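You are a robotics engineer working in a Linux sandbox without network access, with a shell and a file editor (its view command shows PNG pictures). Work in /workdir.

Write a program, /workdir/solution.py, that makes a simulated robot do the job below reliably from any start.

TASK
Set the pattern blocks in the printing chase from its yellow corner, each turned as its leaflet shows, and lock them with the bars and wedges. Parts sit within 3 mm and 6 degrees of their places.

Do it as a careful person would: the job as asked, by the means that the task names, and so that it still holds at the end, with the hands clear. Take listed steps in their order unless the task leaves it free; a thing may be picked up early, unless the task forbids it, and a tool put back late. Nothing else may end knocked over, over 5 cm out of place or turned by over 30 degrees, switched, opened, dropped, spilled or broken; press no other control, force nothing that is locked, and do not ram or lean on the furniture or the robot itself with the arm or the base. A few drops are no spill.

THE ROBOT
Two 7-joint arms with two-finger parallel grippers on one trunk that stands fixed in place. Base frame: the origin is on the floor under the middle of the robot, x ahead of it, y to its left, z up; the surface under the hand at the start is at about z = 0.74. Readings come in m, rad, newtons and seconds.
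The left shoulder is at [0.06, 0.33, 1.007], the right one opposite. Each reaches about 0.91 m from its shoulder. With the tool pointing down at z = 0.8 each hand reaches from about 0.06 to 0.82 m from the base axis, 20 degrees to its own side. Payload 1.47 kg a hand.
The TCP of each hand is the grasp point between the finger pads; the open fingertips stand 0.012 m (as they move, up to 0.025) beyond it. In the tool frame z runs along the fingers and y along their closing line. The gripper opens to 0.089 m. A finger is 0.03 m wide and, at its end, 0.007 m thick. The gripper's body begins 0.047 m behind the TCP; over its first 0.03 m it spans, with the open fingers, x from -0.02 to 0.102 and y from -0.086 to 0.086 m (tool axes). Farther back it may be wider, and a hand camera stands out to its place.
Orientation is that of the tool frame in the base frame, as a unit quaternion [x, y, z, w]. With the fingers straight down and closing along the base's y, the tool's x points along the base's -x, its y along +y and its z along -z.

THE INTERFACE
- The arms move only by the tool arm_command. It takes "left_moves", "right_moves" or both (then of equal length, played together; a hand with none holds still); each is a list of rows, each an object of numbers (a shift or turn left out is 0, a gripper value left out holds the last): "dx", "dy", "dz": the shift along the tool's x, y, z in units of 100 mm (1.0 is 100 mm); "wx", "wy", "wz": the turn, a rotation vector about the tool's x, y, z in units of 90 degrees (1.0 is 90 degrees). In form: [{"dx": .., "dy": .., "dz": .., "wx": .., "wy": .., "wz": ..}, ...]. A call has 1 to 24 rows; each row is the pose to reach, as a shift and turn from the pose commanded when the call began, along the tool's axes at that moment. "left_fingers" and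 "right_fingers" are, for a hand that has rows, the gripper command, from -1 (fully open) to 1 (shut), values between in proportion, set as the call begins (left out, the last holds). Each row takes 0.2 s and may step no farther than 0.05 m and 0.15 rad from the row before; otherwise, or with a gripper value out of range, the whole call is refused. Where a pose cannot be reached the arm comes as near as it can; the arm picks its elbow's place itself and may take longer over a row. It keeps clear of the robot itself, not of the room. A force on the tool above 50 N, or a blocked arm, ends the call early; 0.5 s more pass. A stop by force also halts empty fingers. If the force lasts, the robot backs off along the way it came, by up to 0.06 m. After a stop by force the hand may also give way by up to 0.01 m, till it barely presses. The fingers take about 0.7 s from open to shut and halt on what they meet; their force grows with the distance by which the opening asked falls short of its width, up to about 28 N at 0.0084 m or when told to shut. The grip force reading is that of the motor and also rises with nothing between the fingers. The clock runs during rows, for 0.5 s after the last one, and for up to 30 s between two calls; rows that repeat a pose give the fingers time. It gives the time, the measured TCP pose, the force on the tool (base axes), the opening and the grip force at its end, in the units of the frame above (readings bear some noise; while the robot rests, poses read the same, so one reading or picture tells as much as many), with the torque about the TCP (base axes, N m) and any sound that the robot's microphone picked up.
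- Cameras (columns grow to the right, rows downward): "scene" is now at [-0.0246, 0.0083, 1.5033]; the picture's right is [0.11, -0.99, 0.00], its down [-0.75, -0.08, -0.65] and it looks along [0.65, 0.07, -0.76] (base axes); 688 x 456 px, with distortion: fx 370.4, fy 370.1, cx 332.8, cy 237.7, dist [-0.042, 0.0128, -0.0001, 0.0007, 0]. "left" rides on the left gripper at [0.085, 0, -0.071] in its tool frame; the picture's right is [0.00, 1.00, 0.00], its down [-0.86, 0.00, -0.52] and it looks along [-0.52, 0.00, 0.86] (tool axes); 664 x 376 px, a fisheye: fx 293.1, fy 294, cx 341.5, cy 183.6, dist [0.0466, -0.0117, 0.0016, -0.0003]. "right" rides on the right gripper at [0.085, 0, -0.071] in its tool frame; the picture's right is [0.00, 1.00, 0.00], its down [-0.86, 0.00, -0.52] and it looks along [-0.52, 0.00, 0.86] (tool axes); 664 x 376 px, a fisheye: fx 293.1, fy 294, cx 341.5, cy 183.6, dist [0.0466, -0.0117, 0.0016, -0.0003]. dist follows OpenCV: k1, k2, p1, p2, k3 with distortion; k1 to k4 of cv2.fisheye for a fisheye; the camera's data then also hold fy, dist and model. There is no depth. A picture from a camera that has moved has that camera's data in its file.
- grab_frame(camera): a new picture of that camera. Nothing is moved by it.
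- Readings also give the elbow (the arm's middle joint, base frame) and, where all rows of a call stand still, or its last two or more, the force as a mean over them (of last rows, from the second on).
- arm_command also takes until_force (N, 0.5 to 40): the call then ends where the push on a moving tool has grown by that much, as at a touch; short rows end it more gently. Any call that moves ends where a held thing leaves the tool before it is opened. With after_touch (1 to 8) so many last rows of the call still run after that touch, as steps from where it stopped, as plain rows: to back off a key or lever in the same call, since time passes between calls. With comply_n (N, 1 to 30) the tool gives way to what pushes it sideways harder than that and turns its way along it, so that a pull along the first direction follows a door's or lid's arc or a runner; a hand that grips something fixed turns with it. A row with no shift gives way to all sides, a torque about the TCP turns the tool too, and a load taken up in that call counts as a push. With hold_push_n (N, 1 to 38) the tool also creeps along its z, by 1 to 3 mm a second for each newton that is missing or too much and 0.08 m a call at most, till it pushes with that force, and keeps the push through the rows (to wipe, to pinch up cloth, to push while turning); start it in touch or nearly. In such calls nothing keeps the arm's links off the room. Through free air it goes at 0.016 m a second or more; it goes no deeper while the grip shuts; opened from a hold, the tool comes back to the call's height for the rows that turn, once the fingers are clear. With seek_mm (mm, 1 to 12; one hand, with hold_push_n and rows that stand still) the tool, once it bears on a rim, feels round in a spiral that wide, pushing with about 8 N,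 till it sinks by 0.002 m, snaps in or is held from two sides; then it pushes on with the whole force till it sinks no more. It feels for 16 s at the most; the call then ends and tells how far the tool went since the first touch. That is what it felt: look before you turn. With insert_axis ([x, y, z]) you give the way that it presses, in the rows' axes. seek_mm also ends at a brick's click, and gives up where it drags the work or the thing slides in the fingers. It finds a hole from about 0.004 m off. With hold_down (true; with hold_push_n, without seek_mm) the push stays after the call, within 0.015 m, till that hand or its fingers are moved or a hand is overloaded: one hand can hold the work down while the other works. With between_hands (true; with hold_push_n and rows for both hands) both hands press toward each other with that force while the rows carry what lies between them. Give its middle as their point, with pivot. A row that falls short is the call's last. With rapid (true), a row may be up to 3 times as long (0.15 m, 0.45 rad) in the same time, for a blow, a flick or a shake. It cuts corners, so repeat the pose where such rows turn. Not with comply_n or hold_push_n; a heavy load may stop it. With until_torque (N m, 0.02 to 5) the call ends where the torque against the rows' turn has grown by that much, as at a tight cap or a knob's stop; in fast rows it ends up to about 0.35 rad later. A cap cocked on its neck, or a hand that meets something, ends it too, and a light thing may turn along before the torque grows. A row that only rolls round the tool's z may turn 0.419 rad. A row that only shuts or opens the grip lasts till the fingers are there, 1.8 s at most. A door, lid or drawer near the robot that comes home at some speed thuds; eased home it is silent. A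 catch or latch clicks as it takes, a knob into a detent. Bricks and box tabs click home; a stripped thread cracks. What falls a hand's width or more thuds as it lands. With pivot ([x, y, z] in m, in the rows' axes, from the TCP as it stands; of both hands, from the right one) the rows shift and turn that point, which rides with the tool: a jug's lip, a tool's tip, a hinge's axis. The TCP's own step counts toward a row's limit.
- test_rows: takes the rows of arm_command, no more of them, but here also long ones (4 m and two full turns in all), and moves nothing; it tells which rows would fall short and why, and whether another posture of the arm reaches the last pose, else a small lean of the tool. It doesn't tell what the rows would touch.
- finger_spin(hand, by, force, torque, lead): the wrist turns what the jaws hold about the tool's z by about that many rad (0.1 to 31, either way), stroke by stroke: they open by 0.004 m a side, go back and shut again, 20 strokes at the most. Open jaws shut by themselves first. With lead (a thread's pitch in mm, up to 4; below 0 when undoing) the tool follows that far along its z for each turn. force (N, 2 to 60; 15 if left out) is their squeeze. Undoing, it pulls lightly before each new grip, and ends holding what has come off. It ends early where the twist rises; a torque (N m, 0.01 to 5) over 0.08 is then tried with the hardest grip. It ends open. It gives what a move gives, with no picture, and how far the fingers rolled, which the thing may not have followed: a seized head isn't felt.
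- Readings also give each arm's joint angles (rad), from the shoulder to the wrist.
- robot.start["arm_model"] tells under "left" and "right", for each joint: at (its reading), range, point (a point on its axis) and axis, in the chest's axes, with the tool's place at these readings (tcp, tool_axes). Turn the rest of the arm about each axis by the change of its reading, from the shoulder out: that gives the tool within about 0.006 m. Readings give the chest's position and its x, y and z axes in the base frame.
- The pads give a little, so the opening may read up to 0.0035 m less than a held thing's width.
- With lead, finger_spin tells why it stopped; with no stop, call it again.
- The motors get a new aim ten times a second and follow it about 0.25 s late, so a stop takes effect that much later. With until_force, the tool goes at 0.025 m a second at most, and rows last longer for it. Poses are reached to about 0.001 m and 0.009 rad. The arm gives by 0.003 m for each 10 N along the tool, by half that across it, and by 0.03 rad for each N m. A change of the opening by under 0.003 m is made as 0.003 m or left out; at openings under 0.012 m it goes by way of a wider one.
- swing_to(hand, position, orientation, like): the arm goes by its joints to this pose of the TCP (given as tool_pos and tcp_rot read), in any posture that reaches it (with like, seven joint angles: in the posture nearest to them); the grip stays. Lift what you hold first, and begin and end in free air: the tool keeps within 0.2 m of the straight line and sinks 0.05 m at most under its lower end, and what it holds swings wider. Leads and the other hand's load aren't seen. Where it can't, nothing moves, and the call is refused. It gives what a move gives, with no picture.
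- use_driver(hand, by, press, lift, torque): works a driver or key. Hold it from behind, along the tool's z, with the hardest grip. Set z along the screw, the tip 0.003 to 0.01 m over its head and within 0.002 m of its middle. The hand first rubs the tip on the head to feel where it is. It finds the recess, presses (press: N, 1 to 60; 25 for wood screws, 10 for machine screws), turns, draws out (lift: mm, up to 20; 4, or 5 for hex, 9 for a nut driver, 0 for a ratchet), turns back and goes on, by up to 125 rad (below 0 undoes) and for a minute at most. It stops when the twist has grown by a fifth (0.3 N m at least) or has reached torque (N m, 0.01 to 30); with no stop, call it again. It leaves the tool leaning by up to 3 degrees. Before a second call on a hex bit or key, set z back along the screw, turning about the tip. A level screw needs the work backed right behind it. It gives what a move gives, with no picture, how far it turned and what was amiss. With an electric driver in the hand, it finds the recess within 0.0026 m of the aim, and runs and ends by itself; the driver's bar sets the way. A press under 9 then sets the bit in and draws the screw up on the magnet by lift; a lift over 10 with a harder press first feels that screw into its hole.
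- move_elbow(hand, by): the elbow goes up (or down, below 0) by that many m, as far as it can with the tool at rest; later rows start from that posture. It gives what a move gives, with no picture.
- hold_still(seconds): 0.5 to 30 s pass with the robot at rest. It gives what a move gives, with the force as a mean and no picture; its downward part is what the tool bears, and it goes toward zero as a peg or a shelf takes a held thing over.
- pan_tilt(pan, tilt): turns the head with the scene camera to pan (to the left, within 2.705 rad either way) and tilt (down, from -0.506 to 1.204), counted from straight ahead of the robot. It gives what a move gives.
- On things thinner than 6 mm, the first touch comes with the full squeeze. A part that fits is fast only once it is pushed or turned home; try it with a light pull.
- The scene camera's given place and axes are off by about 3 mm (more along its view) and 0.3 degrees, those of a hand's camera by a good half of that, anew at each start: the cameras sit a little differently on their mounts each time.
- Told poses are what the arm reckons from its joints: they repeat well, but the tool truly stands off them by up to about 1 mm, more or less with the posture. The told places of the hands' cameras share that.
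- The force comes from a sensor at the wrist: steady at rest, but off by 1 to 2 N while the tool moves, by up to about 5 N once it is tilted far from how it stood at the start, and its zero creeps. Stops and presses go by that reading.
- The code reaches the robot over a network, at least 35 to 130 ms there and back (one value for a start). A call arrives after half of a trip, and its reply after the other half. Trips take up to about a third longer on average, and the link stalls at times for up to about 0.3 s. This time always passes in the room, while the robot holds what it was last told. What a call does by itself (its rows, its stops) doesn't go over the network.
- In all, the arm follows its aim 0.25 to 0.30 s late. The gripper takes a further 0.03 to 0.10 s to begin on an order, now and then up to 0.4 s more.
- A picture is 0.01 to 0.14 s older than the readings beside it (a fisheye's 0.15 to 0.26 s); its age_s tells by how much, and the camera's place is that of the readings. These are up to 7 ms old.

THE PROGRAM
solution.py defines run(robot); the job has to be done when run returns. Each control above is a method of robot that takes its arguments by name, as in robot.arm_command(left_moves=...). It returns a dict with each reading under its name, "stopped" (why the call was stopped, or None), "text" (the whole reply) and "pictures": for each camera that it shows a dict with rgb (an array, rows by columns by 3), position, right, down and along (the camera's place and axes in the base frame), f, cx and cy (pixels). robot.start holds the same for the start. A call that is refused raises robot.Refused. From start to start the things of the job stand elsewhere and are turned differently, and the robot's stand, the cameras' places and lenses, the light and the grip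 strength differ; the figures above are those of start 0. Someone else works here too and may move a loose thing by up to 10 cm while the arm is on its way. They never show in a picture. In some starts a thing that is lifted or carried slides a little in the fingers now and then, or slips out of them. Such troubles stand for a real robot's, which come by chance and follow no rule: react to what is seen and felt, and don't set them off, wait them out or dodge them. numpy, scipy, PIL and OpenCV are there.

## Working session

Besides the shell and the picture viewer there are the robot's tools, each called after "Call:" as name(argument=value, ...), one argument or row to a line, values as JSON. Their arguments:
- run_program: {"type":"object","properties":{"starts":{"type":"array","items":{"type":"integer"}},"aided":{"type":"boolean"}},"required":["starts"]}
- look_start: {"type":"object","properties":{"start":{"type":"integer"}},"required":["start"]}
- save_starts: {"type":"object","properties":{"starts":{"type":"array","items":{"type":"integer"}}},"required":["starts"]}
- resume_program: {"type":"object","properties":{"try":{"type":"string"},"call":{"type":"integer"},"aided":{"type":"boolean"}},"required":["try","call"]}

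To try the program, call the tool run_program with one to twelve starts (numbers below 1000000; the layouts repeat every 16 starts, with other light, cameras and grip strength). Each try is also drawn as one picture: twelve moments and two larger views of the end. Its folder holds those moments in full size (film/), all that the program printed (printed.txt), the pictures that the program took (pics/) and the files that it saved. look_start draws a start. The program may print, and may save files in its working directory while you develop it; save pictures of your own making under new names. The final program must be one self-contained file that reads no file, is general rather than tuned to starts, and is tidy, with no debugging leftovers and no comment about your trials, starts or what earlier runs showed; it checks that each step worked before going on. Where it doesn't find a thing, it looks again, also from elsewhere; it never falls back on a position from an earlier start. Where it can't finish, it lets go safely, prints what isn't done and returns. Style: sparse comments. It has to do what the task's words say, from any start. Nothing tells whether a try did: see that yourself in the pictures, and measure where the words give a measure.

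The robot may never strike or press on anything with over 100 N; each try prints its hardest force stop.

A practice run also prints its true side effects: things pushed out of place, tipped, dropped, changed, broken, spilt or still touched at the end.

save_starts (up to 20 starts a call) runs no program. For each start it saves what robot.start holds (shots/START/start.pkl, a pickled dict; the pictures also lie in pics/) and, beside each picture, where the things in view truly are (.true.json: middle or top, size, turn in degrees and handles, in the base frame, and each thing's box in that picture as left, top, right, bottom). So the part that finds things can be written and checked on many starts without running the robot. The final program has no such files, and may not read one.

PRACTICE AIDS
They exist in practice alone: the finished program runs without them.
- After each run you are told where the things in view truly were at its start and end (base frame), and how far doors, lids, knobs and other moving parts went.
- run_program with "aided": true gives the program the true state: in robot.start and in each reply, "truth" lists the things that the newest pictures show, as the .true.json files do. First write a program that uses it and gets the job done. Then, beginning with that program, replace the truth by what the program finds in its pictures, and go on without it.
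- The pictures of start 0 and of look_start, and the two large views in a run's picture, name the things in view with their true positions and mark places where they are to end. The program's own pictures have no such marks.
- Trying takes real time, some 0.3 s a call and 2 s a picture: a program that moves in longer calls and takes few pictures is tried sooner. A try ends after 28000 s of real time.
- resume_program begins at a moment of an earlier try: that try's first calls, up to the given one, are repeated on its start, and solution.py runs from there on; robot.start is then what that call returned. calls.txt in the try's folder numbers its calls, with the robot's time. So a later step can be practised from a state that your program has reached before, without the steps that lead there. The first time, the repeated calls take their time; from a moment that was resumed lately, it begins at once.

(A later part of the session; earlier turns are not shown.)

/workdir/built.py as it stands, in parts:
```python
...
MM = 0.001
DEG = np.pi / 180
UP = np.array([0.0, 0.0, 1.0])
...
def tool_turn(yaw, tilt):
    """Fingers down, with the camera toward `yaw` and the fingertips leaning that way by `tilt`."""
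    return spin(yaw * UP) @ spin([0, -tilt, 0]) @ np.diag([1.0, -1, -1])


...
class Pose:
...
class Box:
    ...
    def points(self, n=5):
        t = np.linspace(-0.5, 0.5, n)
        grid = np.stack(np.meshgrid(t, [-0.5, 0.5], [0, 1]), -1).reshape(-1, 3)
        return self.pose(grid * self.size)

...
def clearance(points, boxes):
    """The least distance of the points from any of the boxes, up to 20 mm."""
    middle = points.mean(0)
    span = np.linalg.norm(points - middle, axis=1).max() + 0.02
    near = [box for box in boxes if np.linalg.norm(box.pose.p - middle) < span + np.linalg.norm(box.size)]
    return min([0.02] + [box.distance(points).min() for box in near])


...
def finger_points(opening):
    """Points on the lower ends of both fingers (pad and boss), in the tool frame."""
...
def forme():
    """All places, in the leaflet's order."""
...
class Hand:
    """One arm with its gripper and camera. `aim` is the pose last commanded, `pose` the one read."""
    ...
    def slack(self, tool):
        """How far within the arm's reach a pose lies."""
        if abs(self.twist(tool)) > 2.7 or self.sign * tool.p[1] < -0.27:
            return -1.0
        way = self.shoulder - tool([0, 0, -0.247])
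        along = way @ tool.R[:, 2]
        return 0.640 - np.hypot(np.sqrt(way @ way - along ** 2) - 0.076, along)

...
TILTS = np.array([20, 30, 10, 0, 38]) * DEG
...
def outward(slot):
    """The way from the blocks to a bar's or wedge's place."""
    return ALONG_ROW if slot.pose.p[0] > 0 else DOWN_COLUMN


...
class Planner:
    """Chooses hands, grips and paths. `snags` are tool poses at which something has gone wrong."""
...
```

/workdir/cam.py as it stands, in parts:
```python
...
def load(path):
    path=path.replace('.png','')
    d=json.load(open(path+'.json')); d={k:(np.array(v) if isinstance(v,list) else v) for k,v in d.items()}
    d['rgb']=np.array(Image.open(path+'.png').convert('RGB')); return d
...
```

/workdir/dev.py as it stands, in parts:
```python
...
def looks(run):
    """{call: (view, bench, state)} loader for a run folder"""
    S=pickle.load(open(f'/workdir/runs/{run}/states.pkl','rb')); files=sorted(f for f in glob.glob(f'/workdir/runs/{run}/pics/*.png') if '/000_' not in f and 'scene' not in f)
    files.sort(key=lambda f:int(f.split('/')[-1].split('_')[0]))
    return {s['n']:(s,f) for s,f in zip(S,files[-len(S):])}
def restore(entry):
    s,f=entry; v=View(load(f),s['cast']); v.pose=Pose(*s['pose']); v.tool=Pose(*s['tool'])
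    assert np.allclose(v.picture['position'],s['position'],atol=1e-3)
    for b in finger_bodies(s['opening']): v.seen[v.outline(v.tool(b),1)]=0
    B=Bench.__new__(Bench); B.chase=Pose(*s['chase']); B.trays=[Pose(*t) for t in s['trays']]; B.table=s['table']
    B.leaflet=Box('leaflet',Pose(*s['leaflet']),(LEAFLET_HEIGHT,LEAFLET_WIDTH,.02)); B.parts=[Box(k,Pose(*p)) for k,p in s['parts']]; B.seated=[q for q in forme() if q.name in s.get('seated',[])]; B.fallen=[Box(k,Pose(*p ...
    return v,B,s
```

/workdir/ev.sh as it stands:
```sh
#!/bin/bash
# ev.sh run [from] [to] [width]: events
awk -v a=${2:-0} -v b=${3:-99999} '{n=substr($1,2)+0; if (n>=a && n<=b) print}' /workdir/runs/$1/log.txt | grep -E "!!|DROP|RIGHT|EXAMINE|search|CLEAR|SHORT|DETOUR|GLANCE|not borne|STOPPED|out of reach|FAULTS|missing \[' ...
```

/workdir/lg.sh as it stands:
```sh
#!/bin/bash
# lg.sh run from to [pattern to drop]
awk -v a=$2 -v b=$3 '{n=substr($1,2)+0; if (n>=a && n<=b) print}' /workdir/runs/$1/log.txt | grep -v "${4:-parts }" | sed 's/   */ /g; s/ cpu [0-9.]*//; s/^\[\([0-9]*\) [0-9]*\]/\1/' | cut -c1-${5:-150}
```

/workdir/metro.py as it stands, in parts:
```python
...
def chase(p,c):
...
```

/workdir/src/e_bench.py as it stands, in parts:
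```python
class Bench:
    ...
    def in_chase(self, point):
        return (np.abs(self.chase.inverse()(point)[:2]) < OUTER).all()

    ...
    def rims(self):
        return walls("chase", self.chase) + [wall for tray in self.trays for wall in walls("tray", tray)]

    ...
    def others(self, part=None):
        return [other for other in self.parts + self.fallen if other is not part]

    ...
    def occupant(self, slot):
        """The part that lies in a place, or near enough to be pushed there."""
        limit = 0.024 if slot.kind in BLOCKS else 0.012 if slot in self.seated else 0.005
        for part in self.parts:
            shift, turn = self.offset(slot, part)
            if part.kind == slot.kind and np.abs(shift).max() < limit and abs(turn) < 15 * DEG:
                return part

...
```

Call:
run_program(
  starts=[27,16,19,21,22,23,24,25,26,28,29],
  aided=true,
)

```text
start 27: the program ran to its end; ended at 951 s after 528 calls; force stops 0; side effects: none; picture: runs/015_start27/film.png
truly, at the start (base frame, m): printing chase middle [0.625, 0.059, 0.75], turned -87.0 degrees; leaf block middle [0.652, 0.25, 0.76], turned -176.0 degrees; point block middle [0.65, -0.225, 0.76], turned -87.0 degrees; point block middle [0.578, -0.227, 0.76], turned 5.0 degrees; leaf block middle [0.653, 0.328, 0.76], turned -4.0 degrees; point block middle [0.648, -0.159, 0.76], turned 177.0 degrees; ring block middle [0.652, 0.382, 0.76], turned 176.0 degrees; ring block middle [0.579, 0.355, 0.76], turned -149.0 degrees; point block middle [0.579, -0.293, 0.76], turned -174.0 degrees; point block middle [0.725, 0.25, 0.76], turned -92.0 degrees; ring block middle [0.721, -0.157, 0.76], turned -88.0 degrees; ring block middle [0.673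, -0.277, 0.76], turned -94.0 degrees; point block middle [0.725, 0.316, 0.76], turned 91.0 degrees; leaf block middle [0.592, 0.485, 0.754], turned -15.0 degrees; point block middle [0.579, 0.25, 0.76], turned 86.0 degrees; point block middle [0.723, -0.223, 0.76], turned 89.0 degrees
truly, at the end (base frame, m): printing chase middle [0.625, 0.059, 0.75], turned -87.0 degrees; leaf block middle [0.593, 0.024, 0.762], turned -177.0 degrees; point block middle [0.629, 0.026, 0.762], turned -87.0 degrees; point block middle [0.699, 0.065, 0.762], turned 3.0 degrees; leaf block middle [0.588, 0.132, 0.762], turned 93.0 degrees; point block middle [0.665, 0.027, 0.762], turned -177.0 degrees; ring block middle [0.627, 0.062, 0.762], turned -177.0 degrees; ring block middle [0.626, 0.098, 0.762], turned 93.0 degrees; point block middle [0.59, 0.096, 0.762], turned -177.0 degrees; point block middle [0.698, 0.101, 0.762], turned -87.0 degrees; ring block middle [0.662, 0.099, 0.762], turned 3.0 degrees; ring block middle [0.663, 0.063, 0.762], turned -87.0 degrees; point block middle [0.591, 0.06, 0.762], turned 93.0 degrees; leaf block middle [0.696, 0.137, 0.762], turned 3.0 degrees; point block middle [0.66, 0.135, 0.762], turned 93.0 degrees; point block middle [0.624, 0.134, 0.762], turned 3.0 degrees
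[299 543] !! Trouble in take a point does not lie as it did
[526 945] FAULTS []
[527 951] END real 1451

start 16: the program ran to its end; ended at 882 s after 508 calls; force stops 0; side effects: none; picture: runs/015_start16/film.png
truly, at the start (base frame, m): printing chase middle [0.614, 0.005, 0.75], turned -179.0 degrees; leaf block middle [0.652, 0.2, 0.76], turned -176.0 degrees; point block middle [0.652, -0.246, 0.76], turned -89.0 degrees; point block middle [0.579, -0.246, 0.76], turned 3.0 degrees; leaf block middle [0.652, 0.266, 0.76], turned -175.0 degrees; point block middle [0.652, -0.18, 0.76], turned 176.0 degrees; ring block middle [0.567, 0.334, 0.76], turned 34.0 degrees; ring block middle [0.579, 0.266, 0.76], turned 95.0 degrees; point block middle [0.579, -0.312, 0.76], turned -176.0 degrees; point block middle [0.725, 0.2, 0.76], turned -92.0 degrees; ring block middle [0.725, -0.18, 0.76], turned -90.0 degrees; ring block middle [0.652, -0.312, 0.76], turned 178.0 degrees; point block middle [0.743, 0.35, 0.76], turned 106.0 degrees; leaf block middle [0.623, 0.437, 0.754], turned 93.0 degrees; point block middle [0.579, 0.2, 0.76], turned 86.0 degrees; point block middle [0.73, -0.262, 0.76], turned 16.0 degrees
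truly, at the end (base frame, m): printing chase middle [0.614, 0.005, 0.75], turned -179.0 degrees; leaf block middle [0.579, 0.038, 0.762], turned 91.0 degrees; point block middle [0.688, 0.004, 0.762], turned -89.0 degrees; point block middle [0.618, -0.069, 0.762], turned -89.0 degrees; leaf block middle [0.582, -0.07, 0.762], turned -179.0 degrees; point block middle [0.654, -0.069, 0.762], turned -179.0 degrees; ring block middle [0.652, 0.003, 0.762], turned 1.0 degrees; ring block middle [0.616, 0.003, 0.762], turned 91.0 degrees; point block middle [0.58, 0.002, 0.762], turned -179.0 degrees; point block middle [0.615, 0.039, 0.762], turned 1.0 degrees; ring block middle [0.653, -0.033, 0.762], turned -89.0 degrees; ring block middle [0.617, -0.033, 0.762], turned -179.0 degrees; point block middle [0.651, 0.039, 0.762], turned 91.0 degrees; leaf block middle [0.687, 0.04, 0.762], turned 1.0 degrees; point block middle [0.581, -0.034, 0.762], turned 91.0 degrees; point block middle [0.689, -0.032, 0.762], turned 1.0 degrees
[435 751] !! Trouble in move the left hand was stopped on its way
[435 751] !! Trouble in put a wedge slipped out of the fingers
[505 874] FAULTS []
[507 882] END real 1405

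start 19: the program ran to its end; ended at 956 s after 534 calls; force stops 0; side effects: none; picture: runs/015_start19/film.png
truly, at the start (base frame, m): printing chase middle [0.705, 0.021, 0.75], turned -92.0 degrees; leaf block middle [0.702, 0.2, 0.76], turned -176.0 degrees; point block middle [0.702, -0.246, 0.76], turned -89.0 degrees; point block middle [0.629, -0.246, 0.76], turned 3.0 degrees; leaf block middle [0.656, 0.436, 0.754], turned -174.0 degrees; point block middle [0.702, -0.18, 0.76], turned 176.0 degrees; ring block middle [0.754, 0.332, 0.76], turned -169.0 degrees; ring block middle [0.629, 0.266, 0.76], turned 95.0 degrees; point block middle [0.629, -0.312, 0.76], turned -176.0 degrees; point block middle [0.775, 0.2, 0.76], turned -92.0 degrees; ring block middle [0.775, -0.18, 0.76], turned -90.0 degrees; ring block middle [0.702, -0.312, 0.76], turned 178.0 degrees; point block middle [0.775, 0.266, 0.76], turned 91.0 degrees; leaf block middle [0.629, 0.332, 0.76], turned -2.0 degrees; point block middle [0.629, 0.2, 0.76], turned 86.0 degrees; point block middle [0.775, -0.246, 0.76], turned 87.0 degrees
truly, at the end (base frame, m): printing chase middle [0.705, 0.021, 0.75], turned -92.0 degrees; leaf block middle [0.673, 0.096, 0.762], turned 88.0 degrees; point block middle [0.706, -0.013, 0.762], turned -92.0 degrees; point block middle [0.779, 0.02, 0.762], turned -2.0 degrees; leaf block middle [0.67, -0.012, 0.762], turned 178.0 degrees; point block middle [0.742, -0.015, 0.762], turned 178.0 degrees; ring block middle [0.708, 0.059, 0.762], turned 88.0 degrees; ring block middle [0.744, 0.057, 0.762], turned -2.0 degrees; point block middle [0.672, 0.06, 0.762], turned 178.0 degrees; point block middle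 [0.78, 0.056, 0.762], turned -92.0 degrees; ring block middle [0.743, 0.021, 0.762], turned -92.0 degrees; ring block middle [0.707, 0.023, 0.762], turned 178.0 degrees; point block middle [0.745, 0.093, 0.762], turned 88.0 degrees; leaf block middle [0.781, 0.092, 0.762], turned -2.0 degrees; point block middle [0.709, 0.095, 0.762], turned -2.0 degrees; point block middle [0.671, 0.024, 0.762], turned 88.0 degrees
[34 73] !! Trouble in lay a leaf slipped out of the fingers
[34 73] !! Trouble in put a None slipped out of the fingers
[207 377] !! Trouble in take a point does not lie as it did
[530 947] FAULTS []
[533 956] END real 1494

start 21: the program ran to its end; ended at 818 s after 479 calls; force stops 0; side effects: none; picture: runs/015_start21/film.png
truly, at the start (base frame, m): printing chase middle [0.622, 0.056, 0.75], turned -89.0 degrees; leaf block middle [0.65, 0.49, 0.754], turned -149.0 degrees; point block middle [0.718, -0.268, 0.76], turned -177.0 degrees; point block middle [0.626, -0.187, 0.76], turned 136.0 degrees; leaf block middle [0.643, 0.271, 0.76], turned 45.0 degrees; point block middle [0.652, -0.13, 0.76], turned 176.0 degrees; ring block middle [0.646, 0.386, 0.76], turned 177.0 degrees; ring block middle [0.575, 0.318, 0.76], turned 96.0 degrees; point block middle [0.566, -0.228, 0.76], turned 7.0 degrees; point block middle [0.721, 0.255, 0.76], turned -91.0 degrees; ring block middle [0.725, -0.13, 0.76], turned -90.0 degrees; ring block middle [0.652, -0.262, 0.76], turned 178.0 degrees; point block middle [0.72, 0.321, 0.76], turned 93.0 degrees; leaf block middle [0.573, 0.384, 0.76], turned -1.0 degrees; point block middle [0.576, 0.252, 0.76], turned 87.0 degrees; point block middle [0.725, -0.196, 0.76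], turned 87.0 degrees
truly, at the end (base frame, m): printing chase middle [0.622, 0.056, 0.75], turned -89.0 degrees; leaf block middle [0.589, 0.022, 0.762], turned -179.0 degrees; point block middle [0.588, 0.094, 0.762], turned -179.0 degrees; point block middle [0.625, 0.023, 0.762], turned -89.0 degrees; leaf block middle [0.587, 0.13, 0.762], turned 91.0 degrees; point block middle [0.661, 0.023, 0.762], turned -179.0 degrees; ring block middle [0.624, 0.095, 0.762], turned 91.0 degrees; ring block middle [0.66, 0.095, 0.762], turned 1.0 degrees; point block middle [0.623, 0.131, 0.762], turned 1.0 degrees; point block middle [0.696, 0.096, 0.762], turned -89.0 degrees; ring block middle [0.66, 0.059, 0.762], turned -89.0 degrees; ring block middle [0.624, 0.059, 0.762], turned -179.0 degrees; point block middle [0.659, 0.131, 0.762], turned 91.0 degrees; leaf block middle [0.695, 0.132, 0.762], turned 1.0 degrees; point block middle [0.696, 0.06, 0.762], turned 1.0 degrees; point block middle [0.588, 0.058, 0.762], turned 91.0 degrees
[476 810] FAULTS []
[478 818] END real 1316

start 22: the program ran to its end; ended at 894 s after 491 calls; force stops 0; side effects: none; picture: runs/015_start22/film.png
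truly, at the start (base frame, m): printing chase middle [0.677, 0.012, 0.75], turned -77.0 degrees; leaf block middle [0.702, 0.2, 0.76], turned -176.0 degrees; point block middle [0.706, -0.233, 0.76], turned -78.0 degrees; point block middle [0.629, -0.246, 0.76], turned 3.0 degrees; leaf block middle [0.702, 0.266, 0.76], turned -175.0 degrees; point block middle [0.702, -0.18, 0.76], turned 176.0 degrees; ring block middle [0.693, 0.364, 0.76], turned 141.0 degrees; ring block middle [0.629, 0.266, 0.76], turned 95.0 degrees; point block middle [0.629, -0.312, 0.76], turned -176.0 degrees; point block middle [0.794, 0.202, 0.76], turned 180.0 degrees; ring block middle [0.775, -0.18, 0.76], turned -90.0 degrees; ring block middle [0.702, -0.312, 0.76], turned 178.0 degrees; point block middle [0.775, 0.266, 0.76], turned 91.0 degrees; leaf block middle [0.62, 0.371, 0.76], turned -82.0 degrees; point block middle [0.629, 0.2, 0.76], turned 86.0 degrees; point block middle [0.775, -0.246, 0.76], turned 87.0 degrees
truly, at the end (base frame, m): printing chase middle [0.677, 0.012, 0.75], turned -77.0 degrees; leaf block middle [0.652, -0.029, 0.762], turned -167.0 degrees; point block middle [0.663, 0.085, 0.762], turned 13.0 degrees; point block middle [0.749, 0.03, 0.762], turned 13.0 degrees; leaf block middle [0.628, 0.077, 0.762], turned 103.0 degrees; point block middle [0.687, -0.021, 0.762], turned -77.0 degrees; ring block middle [0.671, 0.049, 0.762], turned 103.0 degrees; ring block middle [0.706, 0.057, 0.762], turned 13.0 degrees; point block middle [0.722, -0.013, 0.762], turned -167.0 degrees; point block middle [0.636, 0.041, 0.762], turned -167.0 degrees; ring block middle [0.714, 0.022, 0.762], turned -77.0 degrees; ring block middle [0.679,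 0.014, 0.762], turned -167.0 degrees; point block middle [0.644, 0.006, 0.762], turned 103.0 degrees; leaf block middle [0.733, 0.1, 0.762], turned 13.0 degrees; point block middle [0.741, 0.065, 0.762], turned -77.0 degrees; point block middle [0.698, 0.092, 0.762], turned 103.0 degrees
[489 888] FAULTS []
[490 894] END real 1365

start 23: the program ran to its end; ended at 948 s after 557 calls; force stops 0; side effects: none; picture: runs/015_start23/film.png
truly, at the start (base frame, m): printing chase middle [0.646, -0.031, 0.75], turned -93.0 degrees; leaf block middle [0.646, 0.154, 0.76], turned -175.0 degrees; point block middle [0.649, -0.307, 0.76], turned -90.0 degrees; point block middle [0.577, -0.306, 0.76], turned 2.0 degrees; leaf block middle [0.742, 0.388, 0.754], turned -81.0 degrees; point block middle [0.651, -0.242, 0.76], turned 175.0 degrees; ring block middle [0.643, 0.286, 0.76], turned 177.0 degrees; ring block middle [0.588, 0.205, 0.76], turned 83.0 degrees; point block middle [0.575, -0.372, 0.76], turned -177.0 degrees; point block middle [0.719, 0.156, 0.76], turned -91.0 degrees; ring block middle [0.723, -0.243, 0.76], turned -91.0 degrees; ring block middle [0.648, -0.373, 0.76], turned 177.0 degrees; point block middle [0.718, 0.256, 0.76], turned -82.0 degrees; leaf block middle [0.57, 0.283, 0.76], turned 0.0 degrees; point block middle [0.574, 0.152, 0.76], turned 87.0 degrees; point block middle [0.722, -0.309, 0.76], turned 86.0 degrees
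truly, at the end (base frame, m): printing chase middle [0.646, -0.031, 0.75], turned -93.0 degrees; leaf block middle [0.615, 0.045, 0.762], turned 87.0 degrees; point block middle [0.72, -0.032, 0.762], turned -3.0 degrees; point block middle [0.651, 0.043, 0.762], turned -3.0 degrees; leaf block middle [0.61, -0.063, 0.762], turned 177.0 degrees; point block middle [0.612, -0.027, 0.762], turned 87.0 degrees; ring block middle [0.65, 0.008, 0.762], turned 87.0 degrees; ring block middle [0.685, 0.006, 0.762], turned -3.0 degrees; point block middle [0.614, 0.009, 0.762], turned 177.0 degrees; point block middle [0.721, 0.004, 0.762], turned -93.0 degrees; ring block middle [0.684, -0.03, 0.762], turned -93.0 degrees; ring block middle [0.648, -0.028, 0.762], turned 177.0 degrees; point block middle [0.646, -0.064, 0.762], turned -93.0 degrees; leaf block middle [0.723, 0.04, 0.762], turned -3.0 degrees; point block middle [0.682, -0.066, 0.762], turned 177.0 degrees; point block middle [0.687, 0.042, 0.762], turned 87.0 degrees
[73 128] !! Trouble in grasp the fingers met something beside a point
[209 351] !! Trouble in move the right hand was stopped on its way
[209 351] !! Trouble in put a point slipped out of the fingers
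[281 479] !! Trouble in move the right hand was stopped on its way
[281 479] !! Trouble in put a ring slipped out of the fingers
[553 939] FAULTS []
[556 948] END real 1461

start 24: the program ran to its end; ended at 958 s after 554 calls; force stops 0; side effects: none; picture: runs/015_start24/film.png
truly, at the start (base frame, m): printing chase middle [0.643, 0.061, 0.75], turned 175.0 degrees; leaf block middle [0.652, 0.25, 0.76], turned -176.0 degrees; point block middle [0.631, -0.191, 0.76], turned 93.0 degrees; point block middle [0.579, -0.196, 0.76], turned 3.0 degrees; leaf block middle [0.646, 0.306, 0.76], turned -2.0 degrees; point block middle [0.652, -0.13, 0.76], turned 176.0 degrees; ring block middle [0.652, 0.382, 0.76], turned 176.0 degrees; ring block middle [0.579, 0.316, 0.76], turned 95.0 degrees; point block middle [0.579, -0.262, 0.76], turned -176.0 degrees; point block middle [0.725, 0.25, 0.76], turned -92.0 degrees; ring block middle [0.725, -0.13, 0.76], turned -90.0 degrees; ring block middle [0.652, -0.262, 0.76], turned 178.0 degrees; point block middle [0.725, 0.316, 0.76], turned 91.0 degrees; leaf block middle [0.579, 0.382, 0.76], turned -2.0 degrees; point block middle [0.579, 0.25, 0.76], turned 86.0 degrees; point block middle [0.718, -0.185, 0.76], turned 75.0 degrees
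truly, at the end (base frame, m): printing chase middle [0.643, 0.061, 0.75], turned 175.0 degrees; leaf block middle [0.603, -0.009, 0.762], turned 175.0 degrees; point block middle [0.649, 0.095, 0.762], turned -5.0 degrees; point block middle [0.713, 0.016, 0.762], turned -5.0 degrees; leaf block middle [0.72, 0.088, 0.762], turned -5.0 degrees; point block middle [0.674, -0.016, 0.762], turned 175.0 degrees; ring block middle [0.642, 0.023, 0.762], turned 175.0 degrees; ring block middle [0.681, 0.056, 0.762], turned -5.0 degrees; point block middle [0.717, 0.052, 0.762], turned -95.0 degrees; point block middle [0.638, -0.013, 0.762], turned -95.0 degrees; ring block middle [0.645, 0.059, 0.762], turned 85.0 degrees; ring block middle [0.678, 0.02, 0.762], turned -95.0 degrees; point block middle [0.609, 0.062, 0.762], turned 175.0 degrees; leaf block middle [0.613, 0.098, 0.762], turned 85.0 degrees; point block middle [0.606, 0.027, 0.762], turned 85.0 degrees; point block middle [0.684, 0.091, 0.762], turned 85.0 degrees
[267 476] !! Trouble in move the left hand was stopped on its way
[267 476] !! Trouble in put a point slipped out of the fingers
[329 580] !! Trouble in move the right hand was stopped on its way
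[329 580] !! Trouble in put a point slipped out of the fingers
[417 728] !! Trouble in move the right hand was stopped on its way
[417 728] !! Trouble in put a bar slipped out of the fingers
[551 950] FAULTS []
[553 958] END real 1466

start 25: the program ran to its end; ended at 979 s after 576 calls; force stops 0; side effects: none; picture: runs/015_start25/film.png
truly, at the start (base frame, m): printing chase middle [0.623, 0.084, 0.75], turned -88.0 degrees; leaf block middle [0.627, 0.482, 0.754], turned -93.0 degrees; point block middle [0.649, -0.199, 0.76], turned -88.0 degrees; point block middle [0.576, -0.201, 0.76], turned 4.0 degrees; leaf block middle [0.64, 0.314, 0.76], turned 80.0 degrees; point block middle [0.647, -0.133, 0.76], turned 177.0 degrees; ring block middle [0.67, 0.369, 0.76], turned 103.0 degrees; ring block middle [0.579, 0.316, 0.76], turned 95.0 degrees; point block middle [0.586, -0.272, 0.76], turned -92.0 degrees; point block middle [0.725, 0.25, 0.76], turned -92.0 degrees; ring block middle [0.72, -0.132, 0.76], turned -89.0 degrees; ring block middle [0.65, -0.265, 0.76], turned 179.0 degrees; point block middle [0.725, 0.316, 0.76], turned 91.0 degrees; leaf block middle [0.579, 0.382, 0.76], turned -2.0 degrees; point block middle [0.579, 0.25, 0.76], turned 86.0 degrees; point block middle [0.721, -0.198, 0.76], turned 88.0 degrees
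truly, at the end (base frame, m): printing chase middle [0.623, 0.084, 0.75], turned -88.0 degrees; leaf block middle [0.591, 0.049, 0.762], turned -178.0 degrees; point block middle [0.627, 0.05, 0.762], turned -88.0 degrees; point block middle [0.623, 0.158, 0.762], turned 2.0 degrees; leaf block middle [0.586, 0.157, 0.762], turned 92.0 degrees; point block middle [0.663, 0.052, 0.762], turned -178.0 degrees; ring block middle [0.624, 0.122, 0.762], turned 92.0 degrees; ring block middle [0.66, 0.124, 0.762], turned 2.0 degrees; point block middle [0.587, 0.121, 0.762], turned -178.0 degrees; point block middle [0.696, 0.125, 0.762], turned -88.0 degrees; ring block middle [0.625, 0.086, 0.762], turned -178.0 degrees; ring block middle [0.661, 0.088, 0.762], turned -88.0 degrees; point block middle [0.659, 0.16, 0.762], turned 92.0 degrees; leaf block middle [0.695, 0.161, 0.762], turned 2.0 degrees; point block middle [0.697, 0.089, 0.762], turned 2.0 degrees; point block middle [0.589, 0.085, 0.762], turned 92.0 degrees
Not done: the first bar is not set
Not done: the second bar is not set
Not done: the first wedge is not set
Not done: the second wedge is not set
Not done: the fingers have no room for a grip
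 the fingers have no room for a grip
[539 930] !! Trouble in move the right hand could not reach
[546 936] !! Trouble in step the fingers have no room for a grip
[548 941] !! Trouble in move the right hand could not reach
[555 947] !! Trouble in step the fingers have no room for a grip
[559 954] !! Trouble in move the right hand could not reach
[564 958] !! Trouble in step the fingers have no room for a grip
[573 970] !! Trouble in step the fingers have no room for a grip
[575 979] END real 1504

start 26: the program ran to its end; ended at 862 s after 491 calls; force stops 0; side effects: none; picture: runs/015_start26/film.png
truly, at the start (base frame, m): printing chase middle [0.639, 0.06, 0.75], turned -97.0 degrees; leaf block middle [0.582, 0.487, 0.754], turned -89.0 degrees; point block middle [0.646, -0.19, 0.76], turned -88.0 degrees; point block middle [0.574, -0.192, 0.76], turned 5.0 degrees; leaf block middle [0.652, 0.316, 0.76], turned -175.0 degrees; point block middle [0.644, -0.124, 0.76], turned 177.0 degrees; ring block middle [0.652, 0.382, 0.76], turned 176.0 degrees; ring block middle [0.579, 0.316, 0.76], turned 95.0 degrees; point block middle [0.575, -0.258, 0.76], turned -174.0 degrees; point block middle [0.725, 0.25, 0.76], turned -92.0 degrees; ring block middle [0.714, -0.151, 0.76], turned 97.0 degrees; ring block middle [0.648, -0.256, 0.76], turned 179.0 degrees; point block middle [0.725, 0.316, 0.76], turned 91.0 degrees; leaf block middle [0.567, 0.377, 0.76], turned -137.0 degrees; point block middle [0.579, 0.25, 0.76], turned 86.0 degrees; point block middle [0.709, -0.243, 0.76], turned -3.0 degrees
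truly, at the end (base frame, m): printing chase middle [0.639, 0.06, 0.75], turned -97.0 degrees; leaf block middle [0.721, 0.125, 0.762], turned -7.0 degrees; point block middle [0.637, 0.026, 0.762], turned -97.0 degrees; point block middle [0.713, 0.053, 0.762], turned -7.0 degrees; leaf block middle [0.614, 0.138, 0.762], turned 83.0 degrees; point block middle [0.673, 0.022, 0.762], turned 173.0 degrees; ring block middle [0.677, 0.058, 0.762], turned -97.0 degrees; ring block middle [0.681, 0.093, 0.762], turned -7.0 degrees; point block middle [0.61, 0.102, 0.762], turned 173.0 degrees; point block middle [0.717, 0.089, 0.762], turned -97.0 degrees; ring block middle [0.645, 0.098, 0.762], turned 83.0 degrees; ring block middle [0.641, 0.062, 0.762], turned 173.0 degrees; point block middle [0.65, 0.133, 0.762], turned -7.0 degrees; leaf block middle [0.708, 0.018, 0.762], turned -97.0 degrees; point block middle [0.685, 0.129, 0.762], turned 83.0 degrees; point block middle [0.605, 0.066, 0.762], turned 83.0 degrees
[488 855] FAULTS []
[490 862] END real 1347

start 28: the program ran to its end; ended at 864 s after 502 calls; force stops 0; side effects: none; picture: runs/015_start28/film.png
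truly, at the start (base frame, m): printing chase middle [0.645, 0.125, 0.75], turned 3.0 degrees; leaf block middle [0.696, 0.314, 0.76], turned -172.0 degrees; point block middle [0.694, -0.153, 0.76], turned -92.0 degrees; point block middle [0.622, -0.15, 0.76], turned 1.0 degrees; leaf block middle [0.691, 0.379, 0.76], turned -171.0 degrees; point block middle [0.697, -0.087, 0.76], turned 173.0 degrees; ring block middle [0.687, 0.445, 0.76], turned 180.0 degrees; ring block middle [0.607, 0.368, 0.76], turned 156.0 degrees; point block middle [0.619, -0.216, 0.76], turned -178.0 degrees; point block middle [0.768, 0.319, 0.76], turned -88.0 degrees; ring block middle [0.77, -0.09, 0.76], turned -92.0 degrees; ring block middle [0.715, -0.219, 0.76], turned -13.0 degrees; point block middle [0.764, 0.384, 0.76], turned 95.0 degrees; leaf block middle [0.614, 0.44, 0.76], turned 2.0 degrees; point block middle [0.624, 0.309, 0.76], turned 90.0 degrees; point block middle [0.767, -0.156, 0.76], turned 84.0 degrees
truly, at the end (base frame, m): printing chase middle [0.645, 0.125, 0.75], turned 3.0 degrees; leaf block middle [0.674, 0.201, 0.762], turned 3.0 degrees; point block middle [0.678, 0.129, 0.762], turned 3.0 degrees; point block middle [0.57, 0.124, 0.762], turned 93.0 degrees; leaf block middle [0.68, 0.093, 0.762], turned -87.0 degrees; point block middle [0.608, 0.09, 0.762], turned -87.0 degrees; ring block middle [0.606, 0.125, 0.762], turned -177.0 degrees; ring block middle [0.604, 0.161, 0.762], turned 93.0 degrees; point block middle [0.568, 0.16, 0.762], turned -177.0 degrees; point block middle [0.676, 0.165, 0.762], turned -87.0 degrees; ring block middle [0.642, 0.127, 0.762], turned -87.0 degrees; ring block middle [0.64, 0.163, 0.762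], turned 3.0 degrees; point block middle [0.638, 0.199, 0.762], turned 93.0 degrees; leaf block middle [0.567, 0.195, 0.762], turned 93.0 degrees; point block middle [0.602, 0.197, 0.762], turned 3.0 degrees; point block middle [0.644, 0.091, 0.762], turned -177.0 degrees
[26 60] !! Trouble in take a leaf does not lie as it did
[498 855] FAULTS []
[501 864] END real 1384

start 29: the program ran to its end; ended at 850 s after 484 calls; force stops 0; side effects: none; picture: runs/015_start29/film.png
truly, at the start (base frame, m): printing chase middle [0.593, 0.053, 0.75], turned 87.0 degrees; leaf block middle [0.652, 0.25, 0.76], turned -176.0 degrees; point block middle [0.65, -0.205, 0.76], turned -92.0 degrees; point block middle [0.577, -0.202, 0.76], turned 1.0 degrees; leaf block middle [0.652, 0.316, 0.76], turned -175.0 degrees; point block middle [0.653, -0.139, 0.76], turned 173.0 degrees; ring block middle [0.652, 0.382, 0.76], turned 176.0 degrees; ring block middle [0.579, 0.316, 0.76], turned 95.0 degrees; point block middle [0.575, -0.268, 0.76], turned -178.0 degrees; point block middle [0.725, 0.25, 0.76], turned -92.0 degrees; ring block middle [0.725, -0.142, 0.76], turned -92.0 degrees; ring block middle [0.647, -0.271, 0.76], turned 175.0 degrees; point block middle [0.729, 0.329, 0.76], turned 26.0 degrees; leaf block middle [0.579, 0.382, 0.76], turned -2.0 degrees; point block middle [0.579, 0.25, 0.76], turned 86.0 degrees; point block middle [0.725, -0.218, 0.76], turned 95.0 degrees
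truly, at the end (base frame, m): printing chase middle [0.593, 0.053, 0.75], turned 87.0 degrees; leaf block middle [0.623, -0.023, 0.762], turned -93.0 degrees; point block middle [0.587, -0.021, 0.762], turned 177.0 degrees; point block middle [0.556, 0.089, 0.762], turned -3.0 degrees; leaf block middle [0.628, 0.085, 0.762], turned -3.0 degrees; point block middle [0.517, 0.018, 0.762], turned 87.0 degrees; ring block middle [0.553, 0.017, 0.762], turned 177.0 degrees; ring block middle [0.554, 0.053, 0.762], turned 87.0 degrees; point block middle [0.518, 0.054, 0.762], turned 177.0 degrees; point block middle [0.551, -0.019, 0.762], turned -93.0 degrees; ring block middle [0.589, 0.015, 0.762], turned -93.0 degrees; ring block middle [0.59, 0.051, 0.762], turned -3.0 degrees; point block middle [0.625, 0.013, 0.762], turned -3.0 degrees; leaf block middle [0.52, 0.09, 0.762], turned 87.0 degrees; point block middle [0.592, 0.087, 0.762], turned 87.0 degrees; point block middle [0.626, 0.049, 0.762], turned -93.0 degrees
[481 842] FAULTS []
[483 849] END real 1354
```

```bash
cd /workdir; ./ev.sh 015_start25 0 470 200 | head -24; grep -n "forme" runs/015_start25/log.txt | tail -4 | cut -c1-260
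```

```text
388 !! push no hand can get at the part
389 EXAMINE (603.3,18.2,803.1)
411 !! push no hand can get at the part
412 EXAMINE (604.2,17.9,802.9)
434 !! push no hand can get at the part
435 EXAMINE (603.4,17.4,803.0)
457 !! push no hand can get at the part
458 EXAMINE (604.4,18.1,803.0)
315:[402 687]   forme -0.3,0.3,-0 0.1,-0.0,-0 -0.3,-0.1,0 -0.1,0.1,-0 0.2,-0.2,0 -0.6,0.2,0 0.1,0.3,0 -0.8,-0.8,-0 0.4,0.7,-0 -0.5,-0.2,-0 0.3,-0.2,0 -0.7,0.9,-0 -0.0,-0.3,-1 0.2,-1.4,-0? 0.3,-0.6,-1? 0.2,0.1,-0 1.4,0.2,1
337:[425 726]   forme -0.4,0.3,-0 0.1,-0.0,0 -0.2,-0.1,-0 -0.1,0.1,0 0.1,-0.2,-0 -0.5,0.3,0 0.2,0.2,-0 -0.8,-0.8,-0 0.4,0.7,-0 -0.6,-0.2,-0 0.3,-0.2,0 -0.6,0.8,-0 0.0,-0.3,-1 0.3,-1.3,-0? 0.3,-0.6,-1? 0.1,0.0,-0 1.3,0.3,1
359:[448 765]   forme -0.3,0.3,-0 0.1,-0.0,0 -0.3,-0.1,0 -0.1,0.1,0 0.2,-0.2,-0 -0.6,0.2,0 0.2,0.2,-0 0.6,0.6,-0 0.4,0.8,-0 -0.5,-0.3,-0 0.3,-0.2,0 -0.5,0.7,-0 0.0,-0.3,-1 0.2,-1.3,-1? 0.2,-0.6,-1? 0.1,0.1,-0 1.5,0.4,0
381:[471 802]   forme -0.3,0.2,-0 0.1,-0.0,0 -0.3,-0.1,-0 -0.0,0.1,-0 0.3,-0.5,-0 -0.5,0.2,0 0.2,0.2,-0 -0.8,-0.9,-0 0.4,0.7,-0 -0.6,-0.3,-0 0.3,-0.2,0 -0.6,0.8,0 0.0,-0.3,-1 0.1,-1.4,-0? 0.2,-0.5,-1? 0.1,0.1,-0 1.7,0.5,1
```

```bash
cd /workdir && ./lg.sh 015_start25 366 392 "parts \|forme" 150; ./ev.sh 015_start25 470 520 200 | head -12; cat > t39.py <<'E'
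from dev import *
class Rb: start=pickle.load(open('/workdir/shots/0/start.pkl','rb'))
L=looks('015_start25'); v,B,s=restore(L[402])
H=[Hand(Rb,s) for s in ('left','right')]
for h in H: h.aim=h.home
P=Planner(B,H); slot=forme()[16]; part=B.occupant(slot)
print(B.chase.p,B.chase.yaw/DEG,part.pose.p,[(p.kind,p.pose.p.round(3).tolist()) for p in B.parts if not B.in_chase(p.pose.p)],[(t.p,t.yaw/DEG) for t in B.trays])
way=-B.chase.R@outward(slot)
boxes, sideways = B.rims() + B.others(part), np.cross(UP, way)
back = part.pose.p + way * (((part.points(2) - part.pose.p) @ way).min())
for yaw in np.arctan2(way[1], way[0]) + np.array([90, -90]) * DEG:
  for tilt in TILTS:
    turn=tool_turn(yaw,tilt); points = finger_points(0) @ turn.T
    boss = np.abs(points @ way) > 8 * MM
    rise = part.size[2] + 1.5 * MM - points[boss, 2].min()
    low = points[points[:, 2] + rise < part.size[2]] @ sideways
    start = Pose(back + rise * UP - 10 * MM * way + sideways * (- (low.min() + low.max()) / 2), turn)
    print(round(yaw/DEG),round(tilt/DEG),round(clearance(start(finger_points(0)),boxes)*1000,1),start(finger_points(0))[:,2].min().round(4),[round(h.slack(start),3) for h in H])
E
python3 t39.py
```

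```text
366 fingers 0 -> 23.9 F (-0.6,0.5,0.6)
369 grip bar shift (-0.4,0.3,0.6) turn (-0.0,-0.2,-0.0) fit (0.75,0.78)
369 chase True (623.5,84.6,739.7)y-87.7 moved (-0.2,-0.1,-0.2) fit (0.91,0.66)
371 feel l g4 short 0.0 err (0.6,-0.4,0.4) F (-0.6,0.8,0.1) op 23.9 
372 feel l g2.5 short 3.0 err (-0.1,-3.0,0.1) F (-0.8,-0.4,0.2) op 23.9 STOP
373 feel l g5 short 0.0 err (0.7,-0.0,0.0) F (-0.7,0.1,0.0) op 23.9 
374 feel l g2.5 short 2.1 err (-2.0,-0.1,0.6) F (-0.9,0.3,0.2) op 23.9 STOP
375 feel l g7 short 0.0 err (-0.1,-0.5,-0.1) F (0.2,1.9,2.3) op 23.9 
376 fingers 29 -> 28.8 F (-0.7,0.7,0.9)
379 chase True (624.3,84.5,739.6)y-87.5 moved (0.7,-0.0,-0.2) fit (0.94,0.73)
381 feel l g4 short 10.6 err (0.3,0.5,10.5) F (-0.7,0.4,1.1) op 0.0 STOP
382 press height 6.5
384 feel l g4 short 13.0 err (0.1,-0.1,13.0) F (-0.8,0.8,1.6) op 0.0 STOP
385 press height 9.0
387 feel l g4 short 6.9 err (-0.8,-0.4,6.8) F (-0.9,0.3,1.0) op 0.0 STOP
388 press height 2.8
388 push 4.0 (-1.0,-0.0,-0.0)
388 !! Trouble in push no hand can get at the part
388 RECOVER at (603.4,18.1,823.1) None
389 EXAMINE (603.3,18.2,803.1)
480 !! push no hand can get at the part
481 EXAMINE (603.9,16.8,803.1)
490 search 1.75 bar (646.6,18.7,766.0) up (-0.13,0.06,0.99)
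490 RIGHT None bar (646.6,18.7,766.0) up (-0.13,0.06,0.99)
490 CLEAR [] None
490 !! step the fingers have no room for a grip
491 EXAMINE (573.4,-42.7,853.2)
501 search 1.71 bar (646.7,18.9,764.7) up (-0.11,-0.03,0.99)
501 RIGHT None bar (646.7,18.9,764.7) up (-0.11,-0.03,0.99)
501 CLEAR [] None
501 !! step the fingers have no room for a grip
502 EXAMINE (543.1,-102.8,851.8)
[0.62 0.08 0.74] -87.53511888293413 [0.65 0.02 0.75] [('bar', [0.503, -0.284, 0.74]), ('wedge', [0.753, 0.405, 0.746]), ('wedge', [0.735, -0.271, 0.746])] [(array([ 0.65, -0.22,  0.74]), np.float64(1.3042188546043116)), (array([0.65, 0.34, 0.74]), np.float64(0.08661614423316362))]
182 20 0.7 0.7606 [np.float64(-0.041), np.float64(-0.043)]
182 30 -0.2 0.7597 [np.float64(-0.079), np.float64(-0.082)]
182 10 2.0 0.7619 [np.float64(-0.001), np.float64(0.0)]
182 0 4.0 0.7639 [np.float64(0.04), np.float64(0.043)]
182 38 -0.8 0.7591 [np.float64(-0.111), np.float64(-0.115)]
2 20 0.7 0.7606 [np.float64(0.113), np.float64(0.12)]
2 30 -0.2 0.7597 [np.float64(0.139), np.float64(0.147)]
2 10 2.0 0.7619 [np.float64(0.079), np.float64(0.084)]
2 0 4.0 0.7639 [np.float64(0.04), np.float64(0.043)]
2 38 -0.8 0.7591 [np.float64(0.157), np.float64(0.166)]
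```

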